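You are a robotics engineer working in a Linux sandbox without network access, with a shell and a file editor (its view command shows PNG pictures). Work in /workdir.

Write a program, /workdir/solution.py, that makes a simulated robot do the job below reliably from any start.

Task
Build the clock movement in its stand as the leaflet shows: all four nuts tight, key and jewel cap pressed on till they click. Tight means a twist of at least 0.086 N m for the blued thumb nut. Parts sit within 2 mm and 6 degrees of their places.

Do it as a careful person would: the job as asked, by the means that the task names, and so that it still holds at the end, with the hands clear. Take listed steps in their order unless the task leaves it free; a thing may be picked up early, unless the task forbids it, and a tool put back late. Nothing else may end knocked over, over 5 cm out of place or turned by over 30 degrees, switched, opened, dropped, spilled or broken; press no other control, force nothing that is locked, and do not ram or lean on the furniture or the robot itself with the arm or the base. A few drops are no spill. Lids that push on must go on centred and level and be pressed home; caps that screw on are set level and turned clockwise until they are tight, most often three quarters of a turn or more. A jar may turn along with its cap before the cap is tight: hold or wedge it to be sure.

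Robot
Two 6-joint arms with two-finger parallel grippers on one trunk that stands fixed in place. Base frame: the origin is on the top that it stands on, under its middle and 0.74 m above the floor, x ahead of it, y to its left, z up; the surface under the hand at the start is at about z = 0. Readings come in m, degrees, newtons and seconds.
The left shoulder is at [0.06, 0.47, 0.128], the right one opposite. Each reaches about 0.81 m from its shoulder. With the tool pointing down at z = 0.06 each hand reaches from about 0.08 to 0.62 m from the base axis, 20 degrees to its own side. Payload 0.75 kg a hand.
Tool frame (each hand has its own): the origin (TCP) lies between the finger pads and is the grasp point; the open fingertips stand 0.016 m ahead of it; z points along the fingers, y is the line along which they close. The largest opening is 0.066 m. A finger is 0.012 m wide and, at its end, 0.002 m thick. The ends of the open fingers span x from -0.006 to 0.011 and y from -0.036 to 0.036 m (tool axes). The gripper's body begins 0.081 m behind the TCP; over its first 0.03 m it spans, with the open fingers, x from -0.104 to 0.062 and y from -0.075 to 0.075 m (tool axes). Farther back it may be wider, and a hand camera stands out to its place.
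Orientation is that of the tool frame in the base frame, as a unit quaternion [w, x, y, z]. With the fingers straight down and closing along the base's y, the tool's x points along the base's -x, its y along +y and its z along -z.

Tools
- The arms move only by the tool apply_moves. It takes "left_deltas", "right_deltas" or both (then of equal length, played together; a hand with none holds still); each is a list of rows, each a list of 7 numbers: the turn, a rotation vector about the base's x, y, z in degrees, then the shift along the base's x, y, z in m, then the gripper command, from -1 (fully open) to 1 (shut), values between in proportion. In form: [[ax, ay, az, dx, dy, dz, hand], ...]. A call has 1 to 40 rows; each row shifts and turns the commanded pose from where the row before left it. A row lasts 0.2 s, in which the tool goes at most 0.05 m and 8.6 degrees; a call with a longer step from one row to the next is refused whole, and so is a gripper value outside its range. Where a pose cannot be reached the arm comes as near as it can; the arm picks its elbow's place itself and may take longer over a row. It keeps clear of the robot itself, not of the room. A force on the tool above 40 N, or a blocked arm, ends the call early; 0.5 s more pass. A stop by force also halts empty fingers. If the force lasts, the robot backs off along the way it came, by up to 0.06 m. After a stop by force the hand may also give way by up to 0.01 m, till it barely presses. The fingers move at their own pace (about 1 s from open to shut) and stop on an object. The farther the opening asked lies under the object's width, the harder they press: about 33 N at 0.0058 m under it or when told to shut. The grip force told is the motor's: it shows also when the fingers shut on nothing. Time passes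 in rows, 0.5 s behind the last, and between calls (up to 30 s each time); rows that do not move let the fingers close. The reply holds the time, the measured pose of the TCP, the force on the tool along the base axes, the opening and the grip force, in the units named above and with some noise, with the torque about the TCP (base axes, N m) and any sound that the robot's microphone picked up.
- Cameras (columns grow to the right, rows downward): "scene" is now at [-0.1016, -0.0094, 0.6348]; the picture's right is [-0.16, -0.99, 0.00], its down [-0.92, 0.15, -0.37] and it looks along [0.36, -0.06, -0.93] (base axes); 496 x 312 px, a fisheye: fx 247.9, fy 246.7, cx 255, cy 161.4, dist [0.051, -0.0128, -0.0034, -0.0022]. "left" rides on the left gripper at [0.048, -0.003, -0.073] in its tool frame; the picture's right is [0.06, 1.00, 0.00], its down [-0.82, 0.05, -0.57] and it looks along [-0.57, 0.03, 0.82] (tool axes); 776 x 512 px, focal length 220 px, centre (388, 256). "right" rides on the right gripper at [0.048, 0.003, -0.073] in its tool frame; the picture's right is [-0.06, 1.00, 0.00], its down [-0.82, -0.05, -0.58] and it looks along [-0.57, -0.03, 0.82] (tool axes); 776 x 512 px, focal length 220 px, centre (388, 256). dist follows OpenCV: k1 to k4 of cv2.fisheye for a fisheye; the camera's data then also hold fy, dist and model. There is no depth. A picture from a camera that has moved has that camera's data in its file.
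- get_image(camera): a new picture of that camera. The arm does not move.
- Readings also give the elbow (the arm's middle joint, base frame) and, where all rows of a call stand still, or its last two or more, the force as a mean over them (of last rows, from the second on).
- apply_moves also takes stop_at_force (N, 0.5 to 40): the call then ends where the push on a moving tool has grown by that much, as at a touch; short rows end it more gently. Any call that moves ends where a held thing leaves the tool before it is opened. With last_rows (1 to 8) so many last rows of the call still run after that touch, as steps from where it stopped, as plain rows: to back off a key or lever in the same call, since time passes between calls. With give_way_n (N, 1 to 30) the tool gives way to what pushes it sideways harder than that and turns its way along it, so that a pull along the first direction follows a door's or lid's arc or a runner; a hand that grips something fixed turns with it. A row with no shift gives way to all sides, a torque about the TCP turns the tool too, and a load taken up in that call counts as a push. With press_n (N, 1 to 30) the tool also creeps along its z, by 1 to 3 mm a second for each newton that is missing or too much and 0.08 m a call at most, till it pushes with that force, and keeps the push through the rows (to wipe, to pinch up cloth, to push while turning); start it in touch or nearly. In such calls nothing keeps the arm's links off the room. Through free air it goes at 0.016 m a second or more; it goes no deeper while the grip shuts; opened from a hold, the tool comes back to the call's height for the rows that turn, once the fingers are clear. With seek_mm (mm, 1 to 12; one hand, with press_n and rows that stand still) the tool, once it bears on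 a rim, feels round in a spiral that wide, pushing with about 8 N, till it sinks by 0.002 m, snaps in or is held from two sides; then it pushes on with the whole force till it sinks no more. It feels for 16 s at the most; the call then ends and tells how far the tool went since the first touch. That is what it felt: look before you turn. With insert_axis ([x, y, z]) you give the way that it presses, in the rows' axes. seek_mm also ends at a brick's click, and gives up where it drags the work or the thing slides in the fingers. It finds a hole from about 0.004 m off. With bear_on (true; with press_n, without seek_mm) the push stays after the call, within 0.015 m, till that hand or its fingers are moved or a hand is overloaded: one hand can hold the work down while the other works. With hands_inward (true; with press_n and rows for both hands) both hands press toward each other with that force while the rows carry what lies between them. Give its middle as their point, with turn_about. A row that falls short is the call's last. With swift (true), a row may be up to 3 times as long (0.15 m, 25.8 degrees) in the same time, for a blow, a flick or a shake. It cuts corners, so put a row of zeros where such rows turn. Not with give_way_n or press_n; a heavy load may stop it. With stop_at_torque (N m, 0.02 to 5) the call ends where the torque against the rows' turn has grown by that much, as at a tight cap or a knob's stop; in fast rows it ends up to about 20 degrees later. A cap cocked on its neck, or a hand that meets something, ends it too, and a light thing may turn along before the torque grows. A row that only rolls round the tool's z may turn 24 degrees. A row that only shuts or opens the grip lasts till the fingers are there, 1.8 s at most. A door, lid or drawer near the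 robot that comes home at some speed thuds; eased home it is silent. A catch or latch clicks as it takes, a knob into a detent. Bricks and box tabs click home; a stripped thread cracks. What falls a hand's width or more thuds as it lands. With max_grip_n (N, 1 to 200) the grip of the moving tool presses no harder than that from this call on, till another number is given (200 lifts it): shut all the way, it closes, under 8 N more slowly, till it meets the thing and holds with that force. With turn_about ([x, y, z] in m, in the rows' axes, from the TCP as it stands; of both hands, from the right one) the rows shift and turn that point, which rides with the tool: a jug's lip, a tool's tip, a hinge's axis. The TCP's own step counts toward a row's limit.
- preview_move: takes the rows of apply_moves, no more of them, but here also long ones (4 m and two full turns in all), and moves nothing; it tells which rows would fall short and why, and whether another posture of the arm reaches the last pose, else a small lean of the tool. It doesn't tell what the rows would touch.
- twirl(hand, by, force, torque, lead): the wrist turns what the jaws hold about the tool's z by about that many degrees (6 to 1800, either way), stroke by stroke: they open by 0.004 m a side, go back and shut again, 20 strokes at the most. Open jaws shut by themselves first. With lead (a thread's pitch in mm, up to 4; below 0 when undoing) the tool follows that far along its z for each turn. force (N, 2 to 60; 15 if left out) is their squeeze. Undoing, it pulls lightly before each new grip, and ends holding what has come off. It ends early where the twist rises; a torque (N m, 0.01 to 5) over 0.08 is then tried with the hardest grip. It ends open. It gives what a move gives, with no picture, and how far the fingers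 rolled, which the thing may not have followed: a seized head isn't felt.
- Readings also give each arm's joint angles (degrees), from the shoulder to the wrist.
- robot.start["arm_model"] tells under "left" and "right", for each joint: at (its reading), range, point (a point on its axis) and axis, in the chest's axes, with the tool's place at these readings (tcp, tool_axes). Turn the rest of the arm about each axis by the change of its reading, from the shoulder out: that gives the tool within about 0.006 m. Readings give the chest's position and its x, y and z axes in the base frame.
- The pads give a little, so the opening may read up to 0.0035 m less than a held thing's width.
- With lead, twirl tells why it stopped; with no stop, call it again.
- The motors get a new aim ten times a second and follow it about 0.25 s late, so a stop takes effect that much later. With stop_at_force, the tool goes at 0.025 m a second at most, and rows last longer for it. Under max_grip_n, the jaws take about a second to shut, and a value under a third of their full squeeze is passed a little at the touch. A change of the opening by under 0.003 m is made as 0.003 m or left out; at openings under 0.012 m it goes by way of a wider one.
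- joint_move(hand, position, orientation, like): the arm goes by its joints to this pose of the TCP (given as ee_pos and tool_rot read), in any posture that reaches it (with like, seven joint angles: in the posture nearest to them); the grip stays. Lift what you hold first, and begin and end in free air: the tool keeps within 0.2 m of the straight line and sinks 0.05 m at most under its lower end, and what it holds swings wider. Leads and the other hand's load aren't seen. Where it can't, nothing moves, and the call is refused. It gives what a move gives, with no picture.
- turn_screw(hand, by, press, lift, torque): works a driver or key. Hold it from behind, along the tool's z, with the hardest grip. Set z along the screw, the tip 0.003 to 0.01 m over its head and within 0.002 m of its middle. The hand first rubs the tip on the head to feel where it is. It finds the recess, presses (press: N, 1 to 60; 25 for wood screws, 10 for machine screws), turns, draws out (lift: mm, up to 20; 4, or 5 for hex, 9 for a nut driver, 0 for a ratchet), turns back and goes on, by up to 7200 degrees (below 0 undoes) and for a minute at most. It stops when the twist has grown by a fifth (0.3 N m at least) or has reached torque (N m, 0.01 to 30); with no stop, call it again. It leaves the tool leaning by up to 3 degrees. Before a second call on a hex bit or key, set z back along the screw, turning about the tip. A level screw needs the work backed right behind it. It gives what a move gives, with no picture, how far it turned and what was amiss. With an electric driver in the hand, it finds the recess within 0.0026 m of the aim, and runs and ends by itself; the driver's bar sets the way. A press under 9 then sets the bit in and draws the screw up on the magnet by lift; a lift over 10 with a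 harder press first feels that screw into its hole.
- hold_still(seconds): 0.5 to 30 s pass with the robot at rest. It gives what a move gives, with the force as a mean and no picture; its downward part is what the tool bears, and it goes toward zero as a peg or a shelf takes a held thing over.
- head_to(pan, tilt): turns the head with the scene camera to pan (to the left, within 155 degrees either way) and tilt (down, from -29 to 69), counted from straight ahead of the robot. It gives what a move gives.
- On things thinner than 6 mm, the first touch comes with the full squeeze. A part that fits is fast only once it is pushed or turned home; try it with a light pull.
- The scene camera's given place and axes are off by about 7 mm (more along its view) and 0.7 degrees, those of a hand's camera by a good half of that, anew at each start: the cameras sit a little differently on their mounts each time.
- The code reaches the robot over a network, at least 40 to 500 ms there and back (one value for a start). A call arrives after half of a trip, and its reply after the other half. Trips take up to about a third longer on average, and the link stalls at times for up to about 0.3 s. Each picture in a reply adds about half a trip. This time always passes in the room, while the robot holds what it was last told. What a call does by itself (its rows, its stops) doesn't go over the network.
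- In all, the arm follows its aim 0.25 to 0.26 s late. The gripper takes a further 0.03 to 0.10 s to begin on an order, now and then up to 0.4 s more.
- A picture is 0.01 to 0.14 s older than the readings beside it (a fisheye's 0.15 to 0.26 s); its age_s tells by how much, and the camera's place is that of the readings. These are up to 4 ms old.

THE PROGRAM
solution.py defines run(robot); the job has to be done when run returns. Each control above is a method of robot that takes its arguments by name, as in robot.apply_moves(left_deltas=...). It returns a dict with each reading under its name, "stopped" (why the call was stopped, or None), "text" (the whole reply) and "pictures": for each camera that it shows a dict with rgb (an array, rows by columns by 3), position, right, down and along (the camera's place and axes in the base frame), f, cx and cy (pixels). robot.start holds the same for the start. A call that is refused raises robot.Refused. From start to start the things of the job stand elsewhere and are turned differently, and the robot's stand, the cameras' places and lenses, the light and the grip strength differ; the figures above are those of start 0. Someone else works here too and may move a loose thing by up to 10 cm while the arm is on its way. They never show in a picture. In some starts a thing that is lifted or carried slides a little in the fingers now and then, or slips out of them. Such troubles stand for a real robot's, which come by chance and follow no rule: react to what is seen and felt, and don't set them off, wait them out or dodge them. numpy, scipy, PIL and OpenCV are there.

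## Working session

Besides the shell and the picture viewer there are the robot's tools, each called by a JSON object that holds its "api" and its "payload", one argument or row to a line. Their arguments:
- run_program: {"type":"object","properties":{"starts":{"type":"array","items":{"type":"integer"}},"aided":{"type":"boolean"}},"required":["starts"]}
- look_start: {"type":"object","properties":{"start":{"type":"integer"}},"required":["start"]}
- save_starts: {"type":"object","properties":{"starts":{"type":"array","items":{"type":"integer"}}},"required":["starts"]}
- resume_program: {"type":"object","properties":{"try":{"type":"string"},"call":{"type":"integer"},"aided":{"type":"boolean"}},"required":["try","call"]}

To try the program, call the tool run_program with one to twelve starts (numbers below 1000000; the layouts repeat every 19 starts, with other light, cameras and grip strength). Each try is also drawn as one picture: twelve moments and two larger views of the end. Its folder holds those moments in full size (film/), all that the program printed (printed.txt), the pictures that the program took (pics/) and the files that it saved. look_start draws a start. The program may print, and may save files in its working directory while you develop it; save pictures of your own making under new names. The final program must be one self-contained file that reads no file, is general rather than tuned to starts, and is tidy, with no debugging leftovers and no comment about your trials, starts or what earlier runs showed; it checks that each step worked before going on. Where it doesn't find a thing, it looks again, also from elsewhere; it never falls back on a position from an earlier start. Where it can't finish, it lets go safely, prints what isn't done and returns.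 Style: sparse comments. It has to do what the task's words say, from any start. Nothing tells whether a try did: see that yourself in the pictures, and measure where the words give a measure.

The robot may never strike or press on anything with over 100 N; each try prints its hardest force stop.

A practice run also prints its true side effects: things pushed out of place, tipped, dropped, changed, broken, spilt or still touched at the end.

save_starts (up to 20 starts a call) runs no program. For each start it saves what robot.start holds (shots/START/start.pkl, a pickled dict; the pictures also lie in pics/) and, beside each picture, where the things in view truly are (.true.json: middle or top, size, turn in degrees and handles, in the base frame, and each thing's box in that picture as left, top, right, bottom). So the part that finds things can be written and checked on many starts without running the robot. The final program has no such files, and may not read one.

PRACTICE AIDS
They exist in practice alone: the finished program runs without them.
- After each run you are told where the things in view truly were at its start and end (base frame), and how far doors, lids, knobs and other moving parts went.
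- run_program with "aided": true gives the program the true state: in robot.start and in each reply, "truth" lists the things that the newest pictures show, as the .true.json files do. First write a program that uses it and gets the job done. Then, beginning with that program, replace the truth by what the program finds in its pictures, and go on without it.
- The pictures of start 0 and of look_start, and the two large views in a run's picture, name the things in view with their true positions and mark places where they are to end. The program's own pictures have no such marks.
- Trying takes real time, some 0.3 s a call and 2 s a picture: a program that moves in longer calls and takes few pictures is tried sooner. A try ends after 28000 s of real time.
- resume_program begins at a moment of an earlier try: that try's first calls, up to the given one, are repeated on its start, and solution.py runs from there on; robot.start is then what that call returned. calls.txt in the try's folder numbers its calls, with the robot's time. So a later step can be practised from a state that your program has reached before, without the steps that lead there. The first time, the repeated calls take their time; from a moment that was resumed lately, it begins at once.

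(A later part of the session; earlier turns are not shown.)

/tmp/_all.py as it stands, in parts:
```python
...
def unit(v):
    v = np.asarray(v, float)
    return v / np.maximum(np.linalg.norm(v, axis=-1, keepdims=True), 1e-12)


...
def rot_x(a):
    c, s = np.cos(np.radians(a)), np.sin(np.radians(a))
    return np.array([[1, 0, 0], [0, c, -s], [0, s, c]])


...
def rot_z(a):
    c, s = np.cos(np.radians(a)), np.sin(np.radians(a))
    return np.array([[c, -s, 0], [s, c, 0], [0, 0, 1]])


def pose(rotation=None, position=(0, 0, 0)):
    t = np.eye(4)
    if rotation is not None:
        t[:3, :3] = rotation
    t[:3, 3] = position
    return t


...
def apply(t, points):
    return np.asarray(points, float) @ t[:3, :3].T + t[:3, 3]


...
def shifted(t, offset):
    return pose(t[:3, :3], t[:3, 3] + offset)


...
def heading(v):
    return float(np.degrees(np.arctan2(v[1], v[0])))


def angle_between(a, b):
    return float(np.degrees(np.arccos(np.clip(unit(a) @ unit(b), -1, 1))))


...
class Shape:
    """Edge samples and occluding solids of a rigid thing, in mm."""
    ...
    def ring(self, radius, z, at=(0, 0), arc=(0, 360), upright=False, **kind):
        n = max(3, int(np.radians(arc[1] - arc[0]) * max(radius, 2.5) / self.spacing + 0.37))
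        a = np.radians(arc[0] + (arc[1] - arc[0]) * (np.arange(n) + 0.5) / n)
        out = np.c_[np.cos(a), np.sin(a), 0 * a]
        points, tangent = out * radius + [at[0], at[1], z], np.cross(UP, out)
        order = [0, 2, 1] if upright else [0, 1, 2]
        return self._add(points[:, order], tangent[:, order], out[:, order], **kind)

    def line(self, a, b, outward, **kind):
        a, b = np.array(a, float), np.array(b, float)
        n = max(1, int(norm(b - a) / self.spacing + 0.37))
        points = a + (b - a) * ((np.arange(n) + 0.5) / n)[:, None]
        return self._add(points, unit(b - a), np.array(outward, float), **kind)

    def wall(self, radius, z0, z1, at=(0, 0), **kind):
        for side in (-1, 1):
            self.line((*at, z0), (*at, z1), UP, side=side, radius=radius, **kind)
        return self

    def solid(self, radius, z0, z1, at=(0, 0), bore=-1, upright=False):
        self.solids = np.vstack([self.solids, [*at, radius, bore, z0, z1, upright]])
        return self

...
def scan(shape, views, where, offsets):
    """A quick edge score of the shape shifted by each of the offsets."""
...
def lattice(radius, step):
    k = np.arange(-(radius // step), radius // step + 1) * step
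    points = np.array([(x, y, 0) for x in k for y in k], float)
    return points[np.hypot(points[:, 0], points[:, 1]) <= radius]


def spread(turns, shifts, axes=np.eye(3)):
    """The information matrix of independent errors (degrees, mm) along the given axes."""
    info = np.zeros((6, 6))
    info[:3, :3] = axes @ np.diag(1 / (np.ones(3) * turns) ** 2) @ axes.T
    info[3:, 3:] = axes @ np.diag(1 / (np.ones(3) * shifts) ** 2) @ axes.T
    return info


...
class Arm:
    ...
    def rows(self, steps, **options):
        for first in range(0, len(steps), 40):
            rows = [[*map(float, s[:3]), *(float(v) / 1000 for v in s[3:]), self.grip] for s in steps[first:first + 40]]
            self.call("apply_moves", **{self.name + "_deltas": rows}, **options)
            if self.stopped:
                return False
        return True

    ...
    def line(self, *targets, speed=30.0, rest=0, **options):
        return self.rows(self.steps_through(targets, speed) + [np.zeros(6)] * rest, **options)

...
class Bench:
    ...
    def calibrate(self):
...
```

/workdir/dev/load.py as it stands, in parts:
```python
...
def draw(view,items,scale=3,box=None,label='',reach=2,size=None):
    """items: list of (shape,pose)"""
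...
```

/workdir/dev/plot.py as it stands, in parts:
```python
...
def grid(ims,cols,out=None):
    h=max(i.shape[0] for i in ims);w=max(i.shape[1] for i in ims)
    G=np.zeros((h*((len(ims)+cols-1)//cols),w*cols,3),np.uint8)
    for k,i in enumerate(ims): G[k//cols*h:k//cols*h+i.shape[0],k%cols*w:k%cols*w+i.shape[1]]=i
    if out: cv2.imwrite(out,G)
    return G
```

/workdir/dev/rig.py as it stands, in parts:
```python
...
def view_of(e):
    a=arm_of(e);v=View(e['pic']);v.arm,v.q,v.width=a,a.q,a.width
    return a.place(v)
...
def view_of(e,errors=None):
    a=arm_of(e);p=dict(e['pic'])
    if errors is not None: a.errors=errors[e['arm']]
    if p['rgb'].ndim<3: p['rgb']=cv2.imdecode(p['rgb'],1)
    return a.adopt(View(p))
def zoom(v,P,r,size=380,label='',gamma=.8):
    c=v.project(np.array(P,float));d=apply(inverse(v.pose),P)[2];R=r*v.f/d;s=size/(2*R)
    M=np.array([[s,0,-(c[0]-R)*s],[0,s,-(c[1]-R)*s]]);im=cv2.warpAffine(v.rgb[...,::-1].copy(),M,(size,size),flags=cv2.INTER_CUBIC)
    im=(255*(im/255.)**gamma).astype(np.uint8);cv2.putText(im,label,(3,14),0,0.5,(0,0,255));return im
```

{"api": "run_program", "payload": {
  "starts": [6,9],
  "aided": true
}}

```text
start 6: the program ran to its end; ended at 1329 s after 738 calls; force stops 0; side effects: none; picture: runs/009_start6/film.png
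truly, at the start (base frame, m): spring barrel middle [0.13, 0.078, 0.01], turned 97.0 degrees; large clock wheel middle [0.189, 0.347, 0.019], turned -147.0 degrees; medium clock wheel middle [0.385, 0.195, 0.027], turned 103.0 degrees; small clock wheel middle [0.192, 0.188, 0.019], turned -75.0 degrees; escape wheel middle [0.437, 0.308, 0.019], turned -173.0 degrees; pallet anchor middle [0.451, 0.102, 0.019], turned 8.0 degrees; brass pillar middle [0.191, -0.201, 0.027], turned 103.0 degrees; brass pillar middle [0.516, -0.23, 0.019], turned -1.0 degrees; brass pillar middle [0.317, -0.135, 0.019], turned -55.0 degrees; brass pillar middle [0.404, -0.3, 0.019], turned 13.0 degrees; straight bridge middle [0.447, 0.036, 0.02], turned -95.0 degrees; cross bridge middle [0.438, -0.061, 0.021], turned -95.0 degrees; ratchet wheel middle [0.358, 0.011, 0.004], turned -97.0 degrees; balance wheel middle [0.477, 0.18, 0.005], turned 83.0 degrees; blued thumb nut middle [0.477, -0.168, 0.006], turned -55.0 degrees; blued thumb nut middle [0.23, -0.293, 0.014], turned -10.0 degrees
truly, at the end (base frame, m): spring barrel middle [0.13, 0.078, 0.01], turned 97.0 degrees; large clock wheel middle [0.189, 0.347, 0.019], turned -147.0 degrees; medium clock wheel middle [0.385, 0.195, 0.027], turned 103.0 degrees; small clock wheel middle [0.192, 0.188, 0.019], turned -75.0 degrees; escape wheel middle [0.437, 0.308, 0.019], turned -173.0 degrees; pallet anchor middle [0.451, 0.102, 0.019], turned 8.0 degrees; brass pillar middle [0.191, -0.201, 0.027], turned 103.0 degrees; brass pillar middle [0.516, -0.23, 0.019], turned -1.0 degrees; brass pillar middle [0.317, -0.135, 0.019], turned -55.0 degrees; brass pillar middle [0.404, -0.3, 0.019], turned 13.0 degrees; straight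 bridge middle [0.447, 0.036, 0.02], turned -95.0 degrees; cross bridge middle [0.438, -0.061, 0.021], turned -95.0 degrees; ratchet wheel middle [0.358, 0.011, 0.004], turned -97.0 degrees; balance wheel middle [0.477, 0.18, 0.005], turned 83.0 degrees; blued thumb nut middle [0.477, -0.168, 0.006], turned -55.0 degrees; blued thumb nut middle [0.23, -0.293, 0.014], turned -10.0 degrees
34 [('winding key', [0.126, 0.18, 0.005]), ('pillar plate', [0.29, 0.0, 0.053]), ('jewel cap', [0.432, -0.166, 0.004])]
blued thumb nut 9; brass pillar 9; pillar board 9; jewel cap 9; cross bridge 8; bridge rest 5; ratchet wheel 8; movement leaflet 0; straight bridge 0; spring barrel 8; pallet anchor 8; balance wheel 9; winding key 9; small clock wheel 9; medium clock wheel 9; wheel board 9; escape wheel 9; large clock wheel 7; empty steel case 7; gold bezel 8; copper case cover 9; case parts board 8; basket knob 9;

start 9: the program ran to its end; ended at 1601 s after 708 calls; force stops 0; side effects: none; picture: runs/009_start9/film.png
truly, at the start (base frame, m): spring barrel middle [0.105, -0.025, 0.01], turned 119.0 degrees; large clock wheel middle [0.413, 0.103, 0.019], turned -91.0 degrees; medium clock wheel middle [0.069, 0.066, 0.019], turned 76.0 degrees; small clock wheel middle [0.279, 0.267, 0.019], turned -2.0 degrees; escape wheel middle [0.21, 0.262, 0.019], turned 122.0 degrees; pallet anchor middle [0.143, -0.149, 0.019], turned -178.0 degrees; brass pillar middle [0.233, -0.275, 0.027], turned 69.0 degrees; brass pillar middle [0.367, -0.287, 0.019], turned 39.0 degrees; brass pillar middle [0.454, -0.129, 0.019], turned -146.0 degrees; brass pillar middle [0.311, -0.416, 0.019], turned 93.0 degrees; straight bridge middle [0.366, -0.062, 0.02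], turned -91.0 degrees; cross bridge middle [0.364, -0.159, 0.021], turned -91.0 degrees; ratchet wheel middle [0.305, 0.084, 0.012], turned -144.0 degrees; balance wheel middle [0.195, 0.089, 0.013], turned 19.0 degrees; blued thumb nut middle [0.364, -0.328, 0.006], turned -84.0 degrees; blued thumb nut middle [0.197, -0.248, 0.014], turned 6.0 degrees
truly, at the end (base frame, m): spring barrel middle [0.105, -0.025, 0.01], turned 119.0 degrees; large clock wheel middle [0.413, 0.103, 0.019], turned -91.0 degrees; medium clock wheel middle [0.069, 0.066, 0.019], turned 76.0 degrees; small clock wheel middle [0.279, 0.267, 0.019], turned -2.0 degrees; escape wheel middle [0.21, 0.262, 0.019], turned 122.0 degrees; pallet anchor middle [0.143, -0.149, 0.019], turned -178.0 degrees; brass pillar middle [0.233, -0.275, 0.027], turned 69.0 degrees; brass pillar middle [0.367, -0.287, 0.019], turned 39.0 degrees; brass pillar middle [0.454, -0.129, 0.019], turned -146.0 degrees; brass pillar middle [0.311, -0.416, 0.019], turned 93.0 degrees; straight bridge middle [0.366, -0.062, 0.02], turned -91.0 degrees; cross bridge middle [0.364, -0.159, 0.021], turned -91.0 degrees; ratchet wheel middle [0.305, 0.084, 0.012], turned -144.0 degrees; balance wheel middle [0.195, 0.089, 0.013], turned 19.0 degrees; blued thumb nut middle [0.364, -0.328, 0.006], turned -84.0 degrees; blued thumb nut middle [0.197, -0.248, 0.014], turned 6.0 degrees
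34 [('winding key', [0.439, 0.013, 0.005]), ('pillar plate', [0.24, -0.1, 0.053]), ('jewel cap', [0.327, -0.465, 0.004])]
jewel cap 8; brass pillar 8; blued thumb nut 9; pillar board 7; cross bridge 9; pallet anchor 9; bridge rest 9; movement leaflet 1; straight bridge 9; spring barrel 8; winding key 4; medium clock wheel 7; ratchet wheel 9; balance wheel 9; large clock wheel 9; wheel board 9; escape wheel 8; small clock wheel 9; gold bezel 8; copper case cover 9; empty steel case 7; basket knob 9;
```

```bash
cd /workdir; cat > dev/t1.py <<'E'
import sys;sys.path.insert(0,'/workdir/dev')
from rig import *
ims=[]
for s in (6,9):
    log,things=pickle.load(open(f'runs/009_start{s}/log.pkl','rb'))
    for t in things:
        if t['name'] in ('pillar plate','movement leaflet','pillar board','wheel board','bridge rest','winding key','case parts board','basket knob','cross bridge','straight bridge','jewel cap'): print({k:v for k,v in t.items() if k!='box'})
    for name,r,n in (('winding key',27,5),('jewel cap',12,5)):
        t=[t for t in things if t['name']==name][0]
        E=[e for e in log if e['tag']==name][:n]
        ims+=[zoom(view_of(e),np.array(t['centre'])*1000,r,310) for e in E]+[np.zeros((310,310,3),np.uint8)]*(n-len(E))
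grid(ims,5,'v/a.png')
ims=[]
for name,r in (('cross bridge',60),('straight bridge',48)):
    t=[t for t in things if t['name']==name][0];E=[e for e in log if e['tag']==name]
    ims+=[zoom(view_of(E[i]),np.array(t['centre'])*1000,r,520) for i in (0,3,5)]
grid(ims,3,'v/b.png')
E
python dev/t1.py
```

```text
{'name': 'straight bridge', 'centre': [0.447, 0.036, 0.02], 'size': [0.014, 0.08, 0.005], 'yaw': -95.0, 'tilt': 0, 'foot_top_z': [0.018, 0.023]}
{'name': 'cross bridge', 'centre': [0.438, -0.061, 0.021], 'size': [0.099, 0.08, 0.005], 'yaw': -95.0, 'tilt': 0, 'foot_top_z': [0.018, 0.023]}
{'name': 'winding key', 'centre': [0.126, 0.18, 0.005], 'size': [0.044, 0.01, 0.031], 'yaw': 0.0, 'tilt': 91, 'foot_top_z': [0.0, 0.01]}
{'name': 'bridge rest', 'centre': [0.442, -0.024, 0.009], 'size': [0.18, 0.092, 0.018], 'yaw': -95.0, 'tilt': 0, 'foot_top_z': [0.0, 0.018]}
{'name': 'pillar plate', 'centre': [0.29, 0.0, 0.053], 'size': [0.156, 0.084, 0.066], 'yaw': -90.0, 'tilt': 0, 'foot_top_z': [0.02, 0.086]}
{'name': 'jewel cap', 'centre': [0.432, -0.166, 0.004], 'size': [0.012, 0.012, 0.008], 'yaw': -65.0, 'tilt': 0, 'foot_top_z': [0.0, 0.008]}
{'name': 'pillar board', 'centre': [0.216, -0.228, 0.009], 'size': [0.182, 0.106, 0.018], 'yaw': -83.0, 'tilt': 0, 'foot_top_z': [0.0, 0.018]}
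{'name': 'case parts board', 'centre': [0.32, 0.5, 0.009], 'size': [0.185, 0.17, 0.018], 'yaw': -90.0, 'tilt': 0, 'foot_top_z': [0.0, 0.018]}
{'name': 'wheel board', 'centre': [0.325, 0.222, 0.009], 'size': [0.196, 0.19, 0.017], 'yaw': -90.0, 'tilt': 0, 'foot_top_z': [0.0, 0.017]}
{'name': 'basket knob', 'centre': [0.46, 0.585, 0.009], 'size': [0.027, 0.027, 0.017], 'yaw': -90.0, 'tilt': 0, 'foot_top_z': [0.0, 0.017]}
{'name': 'movement leaflet', 'centre': [0.623, 0.027, 0.133], 'size': [0.42, 0.193, 0.265], 'yaw': -93.0, 'tilt': 0, 'foot_top_z': [0.0, 0.265]}
{'name': 'straight bridge', 'centre': [0.366, -0.062, 0.02], 'size': [0.014, 0.08, 0.005], 'yaw': -91.0, 'tilt': 0, 'foot_top_z': [0.018, 0.023]}
{'name': 'cross bridge', 'centre': [0.364, -0.159, 0.021], 'size': [0.099, 0.08, 0.005], 'yaw': -91.0, 'tilt': 0, 'foot_top_z': [0.018, 0.023]}
{'name': 'winding key', 'centre': [0.439, 0.013, 0.005], 'size': [0.044, 0.01, 0.031], 'yaw': -125.0, 'tilt': 91, 'foot_top_z': [0.0, 0.01]}
{'name': 'pillar plate', 'centre': [0.24, -0.1, 0.053], 'size': [0.156, 0.084, 0.066], 'yaw': -90.0, 'tilt': 0, 'foot_top_z': [0.02, 0.086]}
{'name': 'bridge rest', 'centre': [0.365, -0.122, 0.009], 'size': [0.18, 0.092, 0.018], 'yaw': -91.0, 'tilt': 0, 'foot_top_z': [0.0, 0.018]}
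{'name': 'pillar board', 'centre': [0.192, -0.316, 0.009], 'size': [0.182, 0.106, 0.018], 'yaw': -82.0, 'tilt': 0, 'foot_top_z': [0.0, 0.018]}
{'name': 'wheel board', 'centre': [0.27, 0.111, 0.009], 'size': [0.196, 0.19, 0.017], 'yaw': -91.0, 'tilt': 0, 'foot_top_z': [0.0, 0.017]}
{'name': 'movement leaflet', 'centre': [0.578, -0.115, 0.133], 'size': [0.42, 0.193, 0.265], 'yaw': -89.0, 'tilt': 0, 'foot_top_z': [0.0, 0.265]}
{'name': 'basket knob', 'centre': [0.41, 0.485, 0.009], 'size': [0.027, 0.027, 0.017], 'yaw': -90.0, 'tilt': 0, 'foot_top_z': [0.0, 0.017]}
{'name': 'jewel cap', 'centre': [0.327, -0.465, 0.004], 'size': [0.012, 0.012, 0.008], 'yaw': 20.0, 'tilt': 0, 'foot_top_z': [0.0, 0.008]}
```

View /workdir/v/a.png

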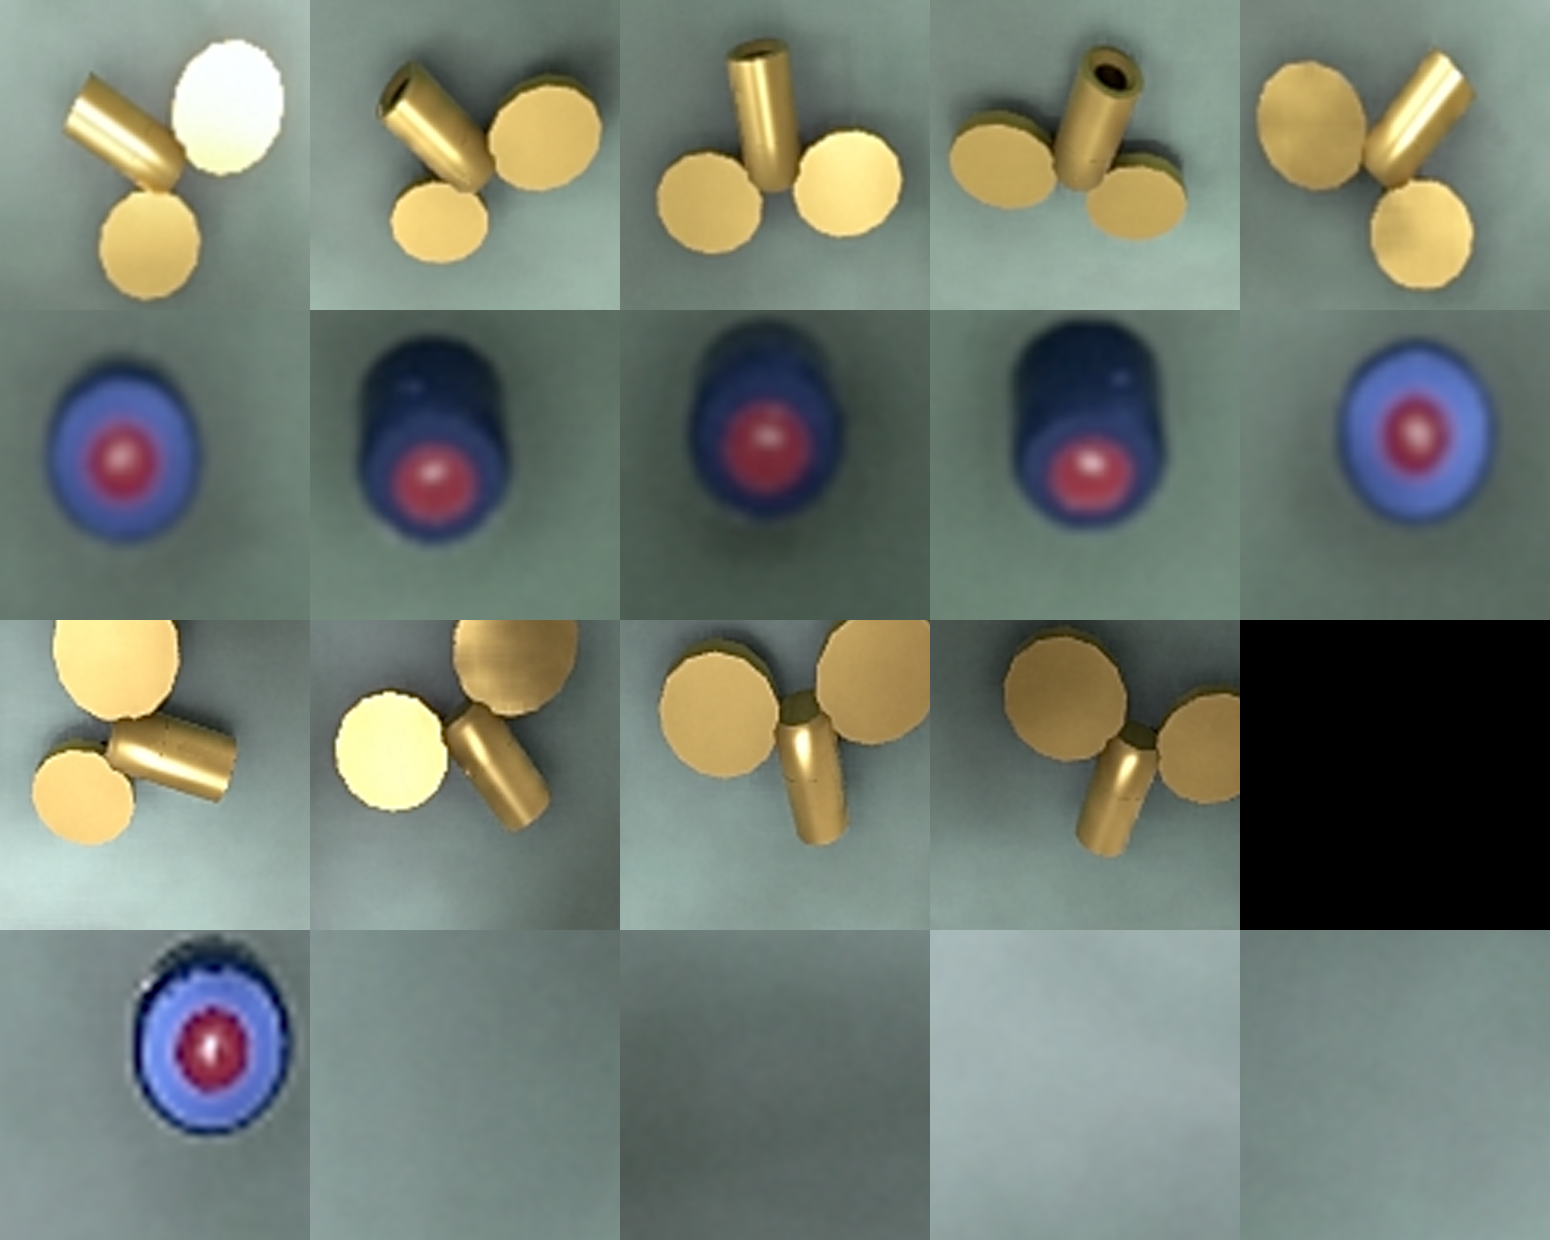

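View /workdir/v/b.png

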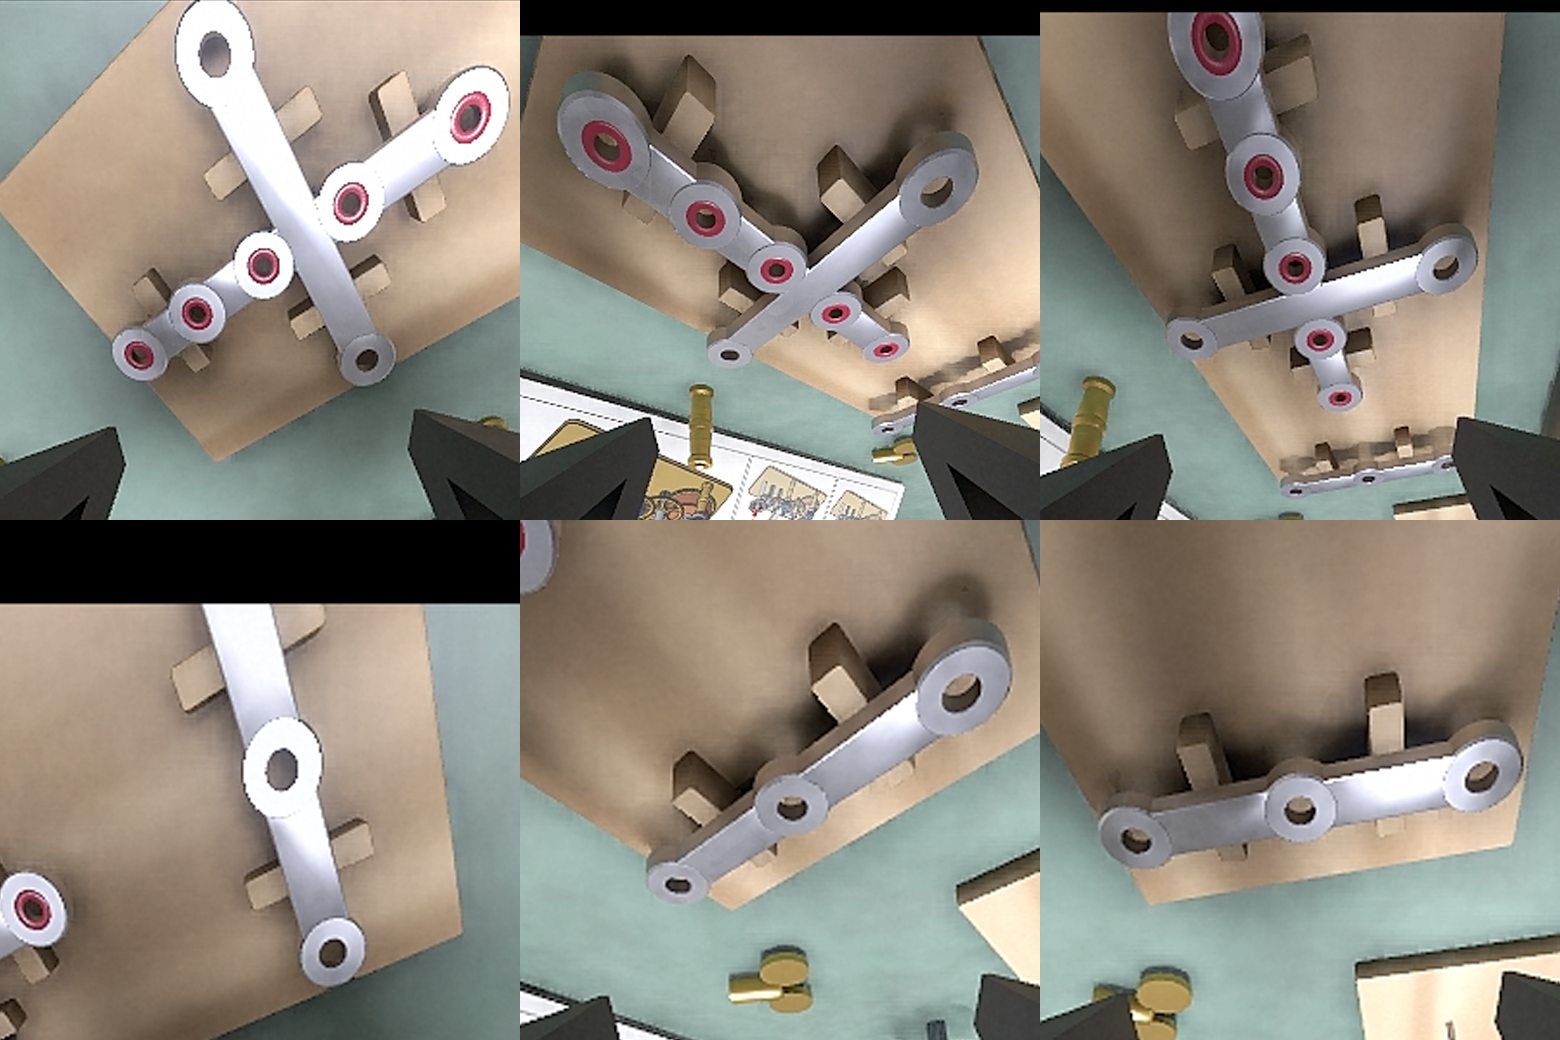

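```bash
cd /workdir; cat > dev/c4.py <<'E'
import sys;sys.path.insert(0,'/workdir/dev')
from rig import *
def tube(s,r,z0,z1,bore=None,w=1,foot=True):
    s.wall(r,z0+.3,z1-.3).solid(r,z0,z1).ring(r,z1,weight=w)
    if foot: s.ring(r,z0,weight=.5)
    if bore: s.ring(bore,z1,sign=-1,weight=2)
    return s
def wheel(g):
    s=Shape(1.0);z1=g['z'];z0=z1-g['t']
    tube(s,g['r'],z1+g['ch'],g['h'],g['bore'],foot=False)
    s.ring(g['ri'],z1).ring(g['ri'],z0,weight=.5).ring(g['ro'],z1,weight=.4).solid(g['ro'],z0,z1,bore=g['ri'])
    s.ring(g['cr'],z1+g['ch'],weight=.5).solid(g['cr'],z0,z1+g['ch'])
    s.wall(g['pr'],1,z0-2,weight=.7).solid(g['pr'],0,z0).ring(g['pr'],0,weight=.3)
    return s
def barrel(g):
    s=Shape(1.5);tube(s,g['r'],g['z'],g['h'],g['bore']);tube(s,g['dr'],g['gz'],g['z']);s.ring(g['ro'],g['gz'],weight=.4).solid(g['ro'],0,g['gz']);return s
def pillar(g):
    s=Shape(1.0);tube(s,g['r'],g['h']-g['c'],g['h'],g['bore'],foot=False);s.wall(g['r1'],5,15).wall(g['r1'],23,33).wall(g['r2'],18,20).wall(g['r'],0.3,3).ring(g['r'],0).solid(g['r1'],0,g['h']).solid(g['r'],0,3);return s
def nut(g):
    s=Shape(1.0);s.wall(g['r'],1,g['z']-.3).solid(g['r'],0,g['z']).ring(g['r'],g['z']).ring(g['r'],0,weight=.4).ring(g['bore'],g['h'],sign=-1,weight=2);return s
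def cap(g):
    s=Shape(.8);s.wall(g['r'],.3,g['z']-.3).solid(g['r'],0,g['z']).ring(g['r'],g['z']).ring(g['r'],0,weight=.6).ring(g['j'],g['h'],weight=1.5);return s
def ratchet(g):
    s=Shape(1.0);tube(s,g['r'],g['z'],g['h'],g['bore']);s.ring(g['ro'],g['z']).ring(g['ro'],g['z0']).solid(g['ro'],g['z0'],g['z']);return s
def balance(g):
    s=Shape(1.0);tube(s,g['r'],g['h']-3,g['h'],g['bore'],foot=False);s.ring(g['ro'],g['z']).ring(g['ri'],g['z']).ring(g['ro'],g['z0'],weight=.6).ring(g['ri'],g['z0'],weight=.4).solid(g['ro'],g['z0'],g['z'],bore=g['ri']).solid(g['r'],0,g['h']);return s
def anchor(g):
    s=Shape(.8);tube(s,g['r'],0,g['h'],g['bore']);s.rows[s.rows[:,9]!=0,12]=.5
    for k in(-1,1):
        P=np.array([(g['x0'],k*g['y0']),(g['x1'],k*g['y1']),(g['x2'],k*g['y2'])])
        for a,b in zip(P,P[1:]):
            n=np.r_[unit(b-a)[::-1]*[1,-1],0];u=np.r_[unit(b-a),0]
            for j in(-1,1):
                for z,w in((g['z'],1),(g['z']-g['t'],.7)): s.line(np.r_[a,z]+j*n*g['w']+u*.8,np.r_[b,z]+j*n*g['w']-u*.8,j*n,weight=w)
            for t in np.linspace(0,1,9): s.solid(g['w'],g['z']-g['t'],g['z'],a+(b-a)*t)
    return s
def key(g):
    s=Shape(1.0);s.wall(g['r'],.3,g['z']).solid(g['r'],0,g['z']+3).ring(g['r'],0).ring(g['bore'],0,weight=1)
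    for k in(-1,1):
        at=(k*g['wx'],g['wz'])
        for j in(-1,1): s.ring(g['wr'],j*g['wt'],at,upright=True)
        s.solid(g['wr'],-g['wt'],g['wt'],at,upright=True)
    return s
def bridge(holes,bars,g,jewel=()):
    s=Shape(1.2)
    for at in holes:
        s.ring(g['r'],g['h'],at).ring(g['r'],0,at,weight=.5).solid(g['r'],0,g['h'],at)
        if at in jewel: s.ring(g['j'],g['h'],at,weight=1.5).ring(g['jb'],g['h'],at,sign=-1)
        else: s.ring(g['bore'],g['h'],at,weight=1.5)
    for a,b in bars:
        a,b=np.array(a),np.array(b);u=unit(b-a);n=np.r_[u[::-1]*[1,-1],0]
        for j in(-1,1):
            for z,w in((g['z'],1),(0,.5)): s.line(np.r_[a+u*6,z]+j*n*g['w'],np.r_[b-u*6,z]+j*n*g['w'],j*n,weight=w)
        for t in np.linspace(0,1,12): s.solid(g['w'],0,g['z'],a+(b-a)*t)
    return s
def straight(g):
    H=[(0,-g['y']),(0,0),(0,g['y'])];return bridge(H,[H[:2],H[1:]],g)
def cross(g):
    J=[(g[f'x{i}'],0) for i in range(5)];H=[(0,-g['y']),(0,g['y'])];return bridge(J+H,[J[:2],J[2:4],J[3:5],((0,0),H[0]),((0,0),H[1])],g,J)
W=lambda z,ro,ri:dict(z=z,t=2,r=3.4,h=37,bore=1.5,ro=ro,ri=ri,cr=4.8,ch=1,pr=4)
M={'spring barrel':(barrel,dict(r=4.8,z=15,h=20,bore=2.5,dr=21,gz=3,ro=23),10,'h'),
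'large clock wheel':(wheel,W(18,19.5,16),18.5,'h'),'medium clock wheel':(wheel,W(22.5,16.5,13),18.5,'h'),'small clock wheel':(wheel,W(27,14,10.5),18.5,'h'),'escape wheel':(wheel,W(31.5,10,7.5),18.5,'h'),
'pallet anchor':(anchor,dict(r=3.4,h=37,bore=1.5,x0=-1.5,y0=3,x1=-5,y1=11,x2=-13,y2=14,z=32,t=2,w=1.2),18.5,'h'),
'brass pillar':(pillar,dict(r=5.3,h=38,c=3,bore=3,r1=4.5,r2=5.2),19,'h c'),'blued thumb nut':(nut,dict(r=9.2,z=10,h=11,bore=2.6),5.5,'h'),'jewel cap':(cap,dict(r=6,z=6.5,h=8,j=3),4,'h'),
'ratchet wheel':(ratchet,dict(r=6.5,z=3,z0=0,h=8,bore=2.6,ro=13.8),4,'h'),'balance wheel':(balance,dict(r=4,h=9,bore=1.5,ro=16,ri=13,z=4,z0=0),4.5,'h'),
'winding key':(key,dict(r=5,z=16,bore=2.5,wx=12.5,wz=21.5,wr=9.5,wt=3.5),15.5,''),
'straight bridge':(straight,dict(y=33.1,r=7,h=5,bore=2.8,z=4.5,w=4.5),2.5,'h'),
'cross bridge':(cross,dict(y=33.1,r=7,h=5,bore=2.8,z=4.5,w=4.5,j=3.6,jb=1.7,x0=-35.5,x1=-10.84,x2=10.8,x3=29.95,x4=49),2.5,'h')}
try: done=pickle.load(open('dev/c4.pkl','rb'))
except: done={}
data={s:pickle.load(open(f'runs/009_start{s}/log.pkl','rb')) for s in(6,9)}
ims=[]
for name in [n for n in M if any(a in n for a in sys.argv[1:])]:
    build,g,mid,fixed=M[name];g={**g,**done.get(name,{})};groups=[]
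    for s,(log,things) in data.items():
        V=[view_of(e) for e in log if e['tag']==name]
        if not V: continue
        ts=[t for t in things if t['name']==name];t=min(ts,key=lambda t:t['centre'][1]);c=np.array(t['centre'])*1000
        if name=='winding key': starts=[pose(rot_z(y)@rot_x(91),c)@pose(None,(0,0,-mid)) for y in range(0,360,10)]
        else: starts=[pose(rot_z(t['yaw']+y),c)@pose(None,(dx,0,-mid)) for y,dx in (((0,4.6),(180,-4.6),(180,4.6),(90,4.6),(-90,4.6)) if 'anchor' in name else ((0,-6.7),) if 'cross' in name else ((0,0),))]
        S=build(g);O=lattice(14,1);best=[]
        for w in starts: sc=scan(S,V,w,O);best.append((sc.max(),shifted(w,O[sc.argmax()])))
        w=max(best,key=lambda b:b[0])[1];F=fit(S,V,w,spread([.3,.3,5] if name!='winding key' else 3,[5,5,2]),reaches=(5,4,3,2,2))
        print(name,s,'scan %.2f fit %.2f'%(max(b[0] for b in best),F.score),'vs truth',apply(F.pose,(0,0,mid))-c,'yaw',round(heading(F.pose[:,0]),1),t['yaw'],'tilt %.1f'%angle_between(F.pose[:3,2],UP))
        if F.score>.25: groups.append([V,F.pose])
    for reach in(3,2.5,2,1.5):
        views=[v for V,w in groups for v in V];cen=[w for V,w in groups for v in V]
        g,poses=calibrate(build,g,views,cen,[k for k in g if k not in fixed.split()],rounds=2,prior=lambda i:(spread(.15,.25),cen[i]),reach=reach,verbose=reach==1.5)
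        for G in groups: G[1]=fit(build(g),G[0],G[1],spread([.1,.1,5] if name!='winding key' else 3,5),reaches=(2,2,1.5)).pose
    print('   z',[round(G[1][2,3],1) for G in groups])
    done[name]=g;S=build(g)
    ims+=[draw(views[k],[(S,poses[k])],size=390) for k in (1,2,-3,-1)]
pickle.dump(done,open('dev/c4.pkl','wb'));grid(ims,4,'v/a.png')
E
python dev/c4.py barrel large medium small 2>&1 | cut -c1-260
```

```text
spring barrel 6 scan 0.58 fit 0.59 vs truth [-1.28  0.31  0.15] yaw 97.0 97.0 tilt 0.2
spring barrel 9 scan 0.59 fit 0.60 vs truth [0.67 2.12 0.74] yaw 119.0 119.0 tilt 0.5
r=4.97(0.03) z=16.09(0.07) bore=2.60(0.03) dr=20.81(0.02) gz=3.43(0.12) ro=23.43(0.04)  [] score [0.81 0.7  0.68 0.62 0.71 0.69 0.61 0.51 0.73 0.83 0.8  0.8  0.65 0.82 0.8  0.56]
   z [np.float64(-0.3), np.float64(0.1)]
large clock wheel 6 scan 0.37 fit 0.28 vs truth [-0.95  0.39  4.92] yaw -147.3 -147.0 tilt 0.5
large clock wheel 9 scan 0.29 fit 0.24 vs truth [-3.49  8.04  1.65] yaw -91.1 -91.0 tilt 1.2
z=19.58(0.13) t=0.08(0.12) r=3.53(0.04) bore=1.36(0.03) ro=19.95(0.04) ri=16.98(0.03) cr=5.58(0.08) ch=1.20(0.68) pr=4.26(0.16)  [] score [0.85 0.72 0.76 0.85 0.76 0.85 0.82]
   z [np.float64(0.2)]
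medium clock wheel 6 scan 0.31 fit 0.22 vs truth [-0.99 -0.34 -0.42] yaw 103.2 103.0 tilt 1.0
medium clock wheel 9 scan 0.37 fit 0.30 vs truth [-0.58  0.19  0.19] yaw 75.9 76.0 tilt 1.8
z=23.62(0.10) t=0.09(0.11) r=3.49(0.05) bore=1.42(0.04) ro=17.00(0.04) ri=14.17(0.02) cr=5.63(0.07) ch=-0.13(0.23) pr=4.21(0.11)  [] score [0.81 0.78 0.22 0.85 0.78 0.83 0.79]
   z [np.float64(-0.1)]
small clock wheel 6 scan 0.43 fit 0.29 vs truth [-1.02  0.44 -0.1 ] yaw -74.8 -75.0 tilt 0.8
small clock wheel 9 scan 0.31 fit 0.20 vs truth [-7.05  5.67  0.59] yaw -2.0 -2.0 tilt 0.2
z=27.72(0.08) t=1.08(0.21) r=3.61(0.04) bore=1.37(0.03) ro=14.55(0.04) ri=11.63(0.02) cr=5.66(0.05) ch=-0.13(0.17) pr=4.26(0.08)  [] score [0.83 0.76 0.74 0.67 0.84 0.71 0.67 0.82 0.82]
   z [np.float64(0.1)]
```

View /workdir/v/a.png

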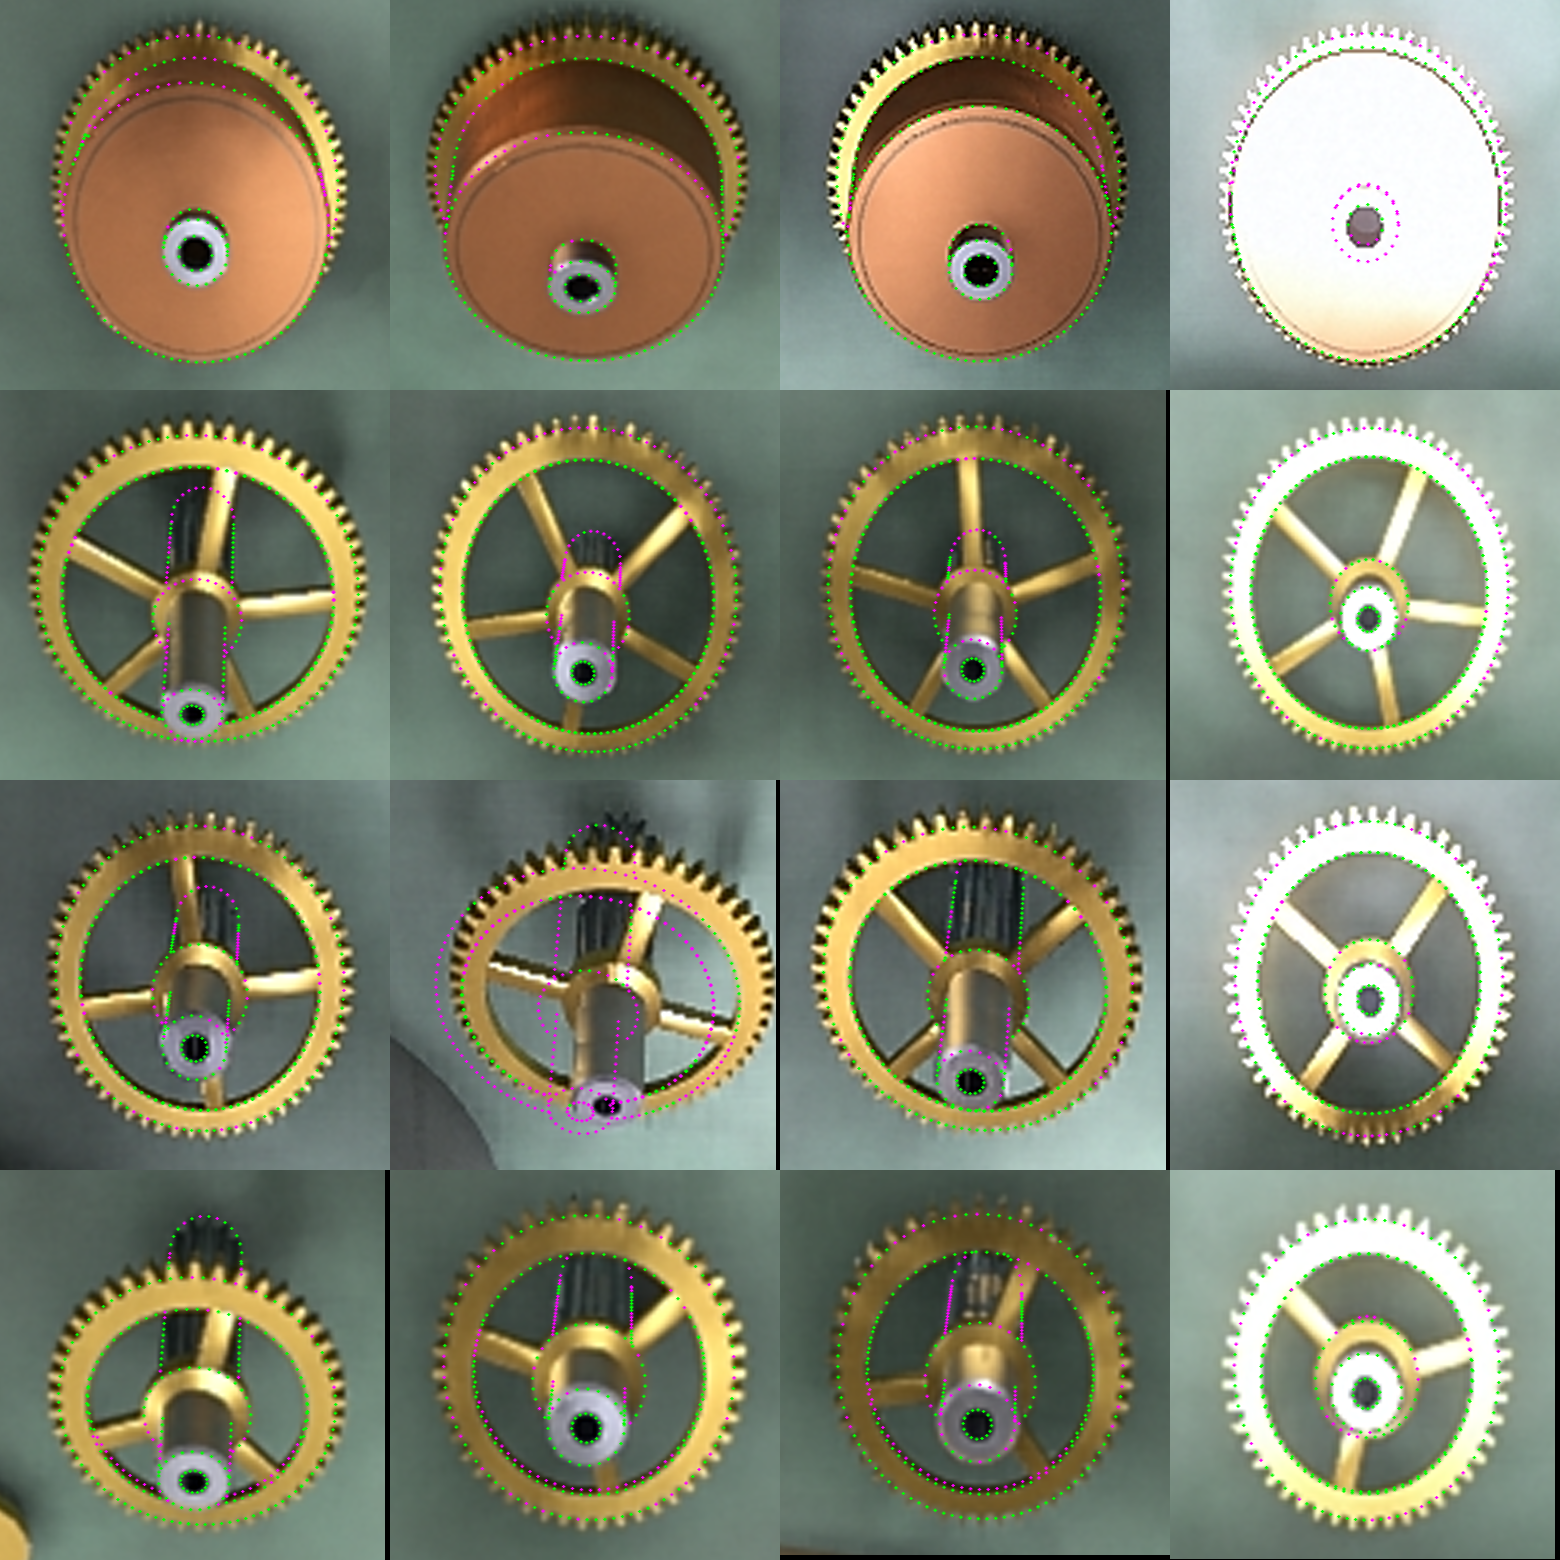

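```bash
cd /workdir; sed -i "s/s.ring(g\['ri'\],z1).ring(g\['ri'\],z0,weight=.5)/s.ring(g['ri'],z1)/; s/z0=z1-g\['t'\]/z0=z1-2/; s/\.ring(g\['ri'\],g\['z0'\],weight=.4)//; s/W(31.5,10,7.5)/W(31.7,9.5,7.3)/" dev/c4.py; sed -i "s/s.ring(g\['cr'\],z1+g\['ch'\],weight=.5).solid(g\['cr'\],z0,z1+g\['ch'\])/s.ring(g['cr'],z1,weight=.5).solid(g['cr']-.3,z0,z1)/; s/tube(s,g\['r'\],z1+g\['ch'\]/tube(s,g['r'],z1+1/" dev/c4.py; python dev/c4.py large medium small 2>&1 | cut -c1-200;  python dev/c4.py escape anchor pillar nut 2>&1 | cut -c1-260
```

```text
large clock wheel 6 scan 0.58 fit 0.67 vs truth [-0.62  0.22 -0.36] yaw -147.0 -147.0 tilt 0.3
large clock wheel 9 scan 0.40 fit 0.61 vs truth [-2.75  6.82  1.08] yaw -91.0 -91.0 tilt 0.3
z=19.53(0.07) t=0.08(2.00) r=3.58(0.03) bore=1.42(0.02) ro=20.05(0.03) ri=17.16(0.02) cr=5.67(0.04) ch=1.20(2.00) pr=4.42(0.08)  [] score [0.84 0.76 0.76 0.82 0.76 0.81 0.8  0.81 0.74 0.82 0.71 0.82 0
   z [np.float64(0.0), np.float64(1.5)]
medium clock wheel 6 scan 0.44 fit 0.57 vs truth [-0.91 -1.   -1.11] yaw 103.0 103.0 tilt 0.2
medium clock wheel 9 scan 0.51 fit 0.63 vs truth [-1.55 -0.29 -0.56] yaw 76.0 76.0 tilt 0.3
z=23.59(0.06) t=0.09(2.00) r=3.55(0.03) bore=1.42(0.02) ro=16.98(0.03) ri=14.16(0.02) cr=5.64(0.04) ch=-0.13(2.00) pr=4.31(0.08)  [] score [0.72 0.6  0.78 0.59 0.83 0.59 0.63 0.8  0.81 0.83 0.78 0.21 
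   z [np.float64(7.4), np.float64(-0.0)]
small clock wheel 6 scan 0.57 fit 0.72 vs truth [-1.18 -0.05 -0.46] yaw -75.0 -75.0 tilt 0.0
small clock wheel 9 scan 0.42 fit 0.59 vs truth [-6.11  4.45  0.5 ] yaw -2.0 -2.0 tilt 0.2
z=27.66(0.06) t=1.08(2.00) r=3.56(0.03) bore=1.40(0.02) ro=14.51(0.03) ri=11.63(0.02) cr=5.67(0.03) ch=-0.13(2.00) pr=4.38(0.06)  [] score [0.84 0.8  0.77 0.7  0.82 0.75 0.68 0.8  0.81 0.82 0.77 0.85 
   z [np.float64(0.1), np.float64(1.1)]
escape wheel 6 scan 0.39 fit 0.32 vs truth [-0.64 -1.25 -1.1 ] yaw -173.0 -173.0 tilt 0.5
escape wheel 9 scan 0.39 fit 0.34 vs truth [-6.14  2.72  0.33] yaw 121.9 122.0 tilt 0.7
z=31.64(0.07) t=2.00(2.00) r=3.48(0.03) bore=1.41(0.02) ro=10.34(0.05) ri=8.07(0.02) cr=5.66(0.04) ch=1.00(2.00) pr=4.39(0.06)  [] score [0.62 0.6  0.6  0.59 0.69 0.55 0.64 0.73 0.75 0.77 0.63 0.65 0.68 0.6  0.59 0.65 0.65]
   z [np.float64(-0.9), np.float64(0.7)]
pallet anchor 6 scan 0.46 fit 0.39 vs truth [ 4.   -0.75 -1.07] yaw 7.7 8.0 tilt 0.8
pallet anchor 9 scan 0.57 fit 0.54 vs truth [-3.24  1.8  -0.48] yaw -178.1 -178.0 tilt 0.4
r=3.87(0.02) bore=1.48(0.02) x0=-0.05(1.05) y0=3.80(1.70) x1=-4.97(0.09) y1=11.78(0.08) x2=-12.98(1.92) y2=14.08(0.55) z=31.96(0.07) t=2.08(0.11) w=1.49(0.02)  [] score [0.77 0.69 0.69 0.74 0.76 0.69 0.82 0.8  0.82 0.85 0.85 0.84 0.83 0.85 0.85 0.78 0.85]
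   z [np.float64(-0.7), np.float64(0.2)]
brass pillar 6 scan 0.67 fit 0.54 vs truth [-3.5  -0.85 -0.42] yaw 13.0 13.0 tilt 0.5
brass pillar 9 scan 0.63 fit 0.53 vs truth [ 3.83  3.69 -1.11] yaw 93.0 93.0 tilt 0.2
r=5.41(0.02) bore=3.37(0.02) r1=4.75(0.05) r2=5.58(0.12)  [] score [0.78 0.54 0.43 0.61 0.9  0.66 0.47 0.92 0.89 0.73 0.76 0.55 0.82 0.79 0.52 0.81 0.7 ]
   z [np.float64(-0.1), np.float64(-0.5)]
blued thumb nut 6 scan 0.77 fit 0.68 vs truth [-3.1  -0.9   0.05] yaw 47.0 47.0 tilt 0.1
blued thumb nut 9 scan 0.72 fit 0.64 vs truth [ 2.9   4.05 -0.38] yaw -84.0 -84.0 tilt 0.1
r=9.00(0.02) z=10.97(0.08) bore=2.76(0.02)  [] score [0.82 0.72 0.65 0.71 0.94 0.75 0.75 0.92 0.92 0.88 0.8  0.78 0.85 0.9  0.83 0.7  0.84 0.86]
   z [np.float64(0.2), np.float64(-0.4)]
```

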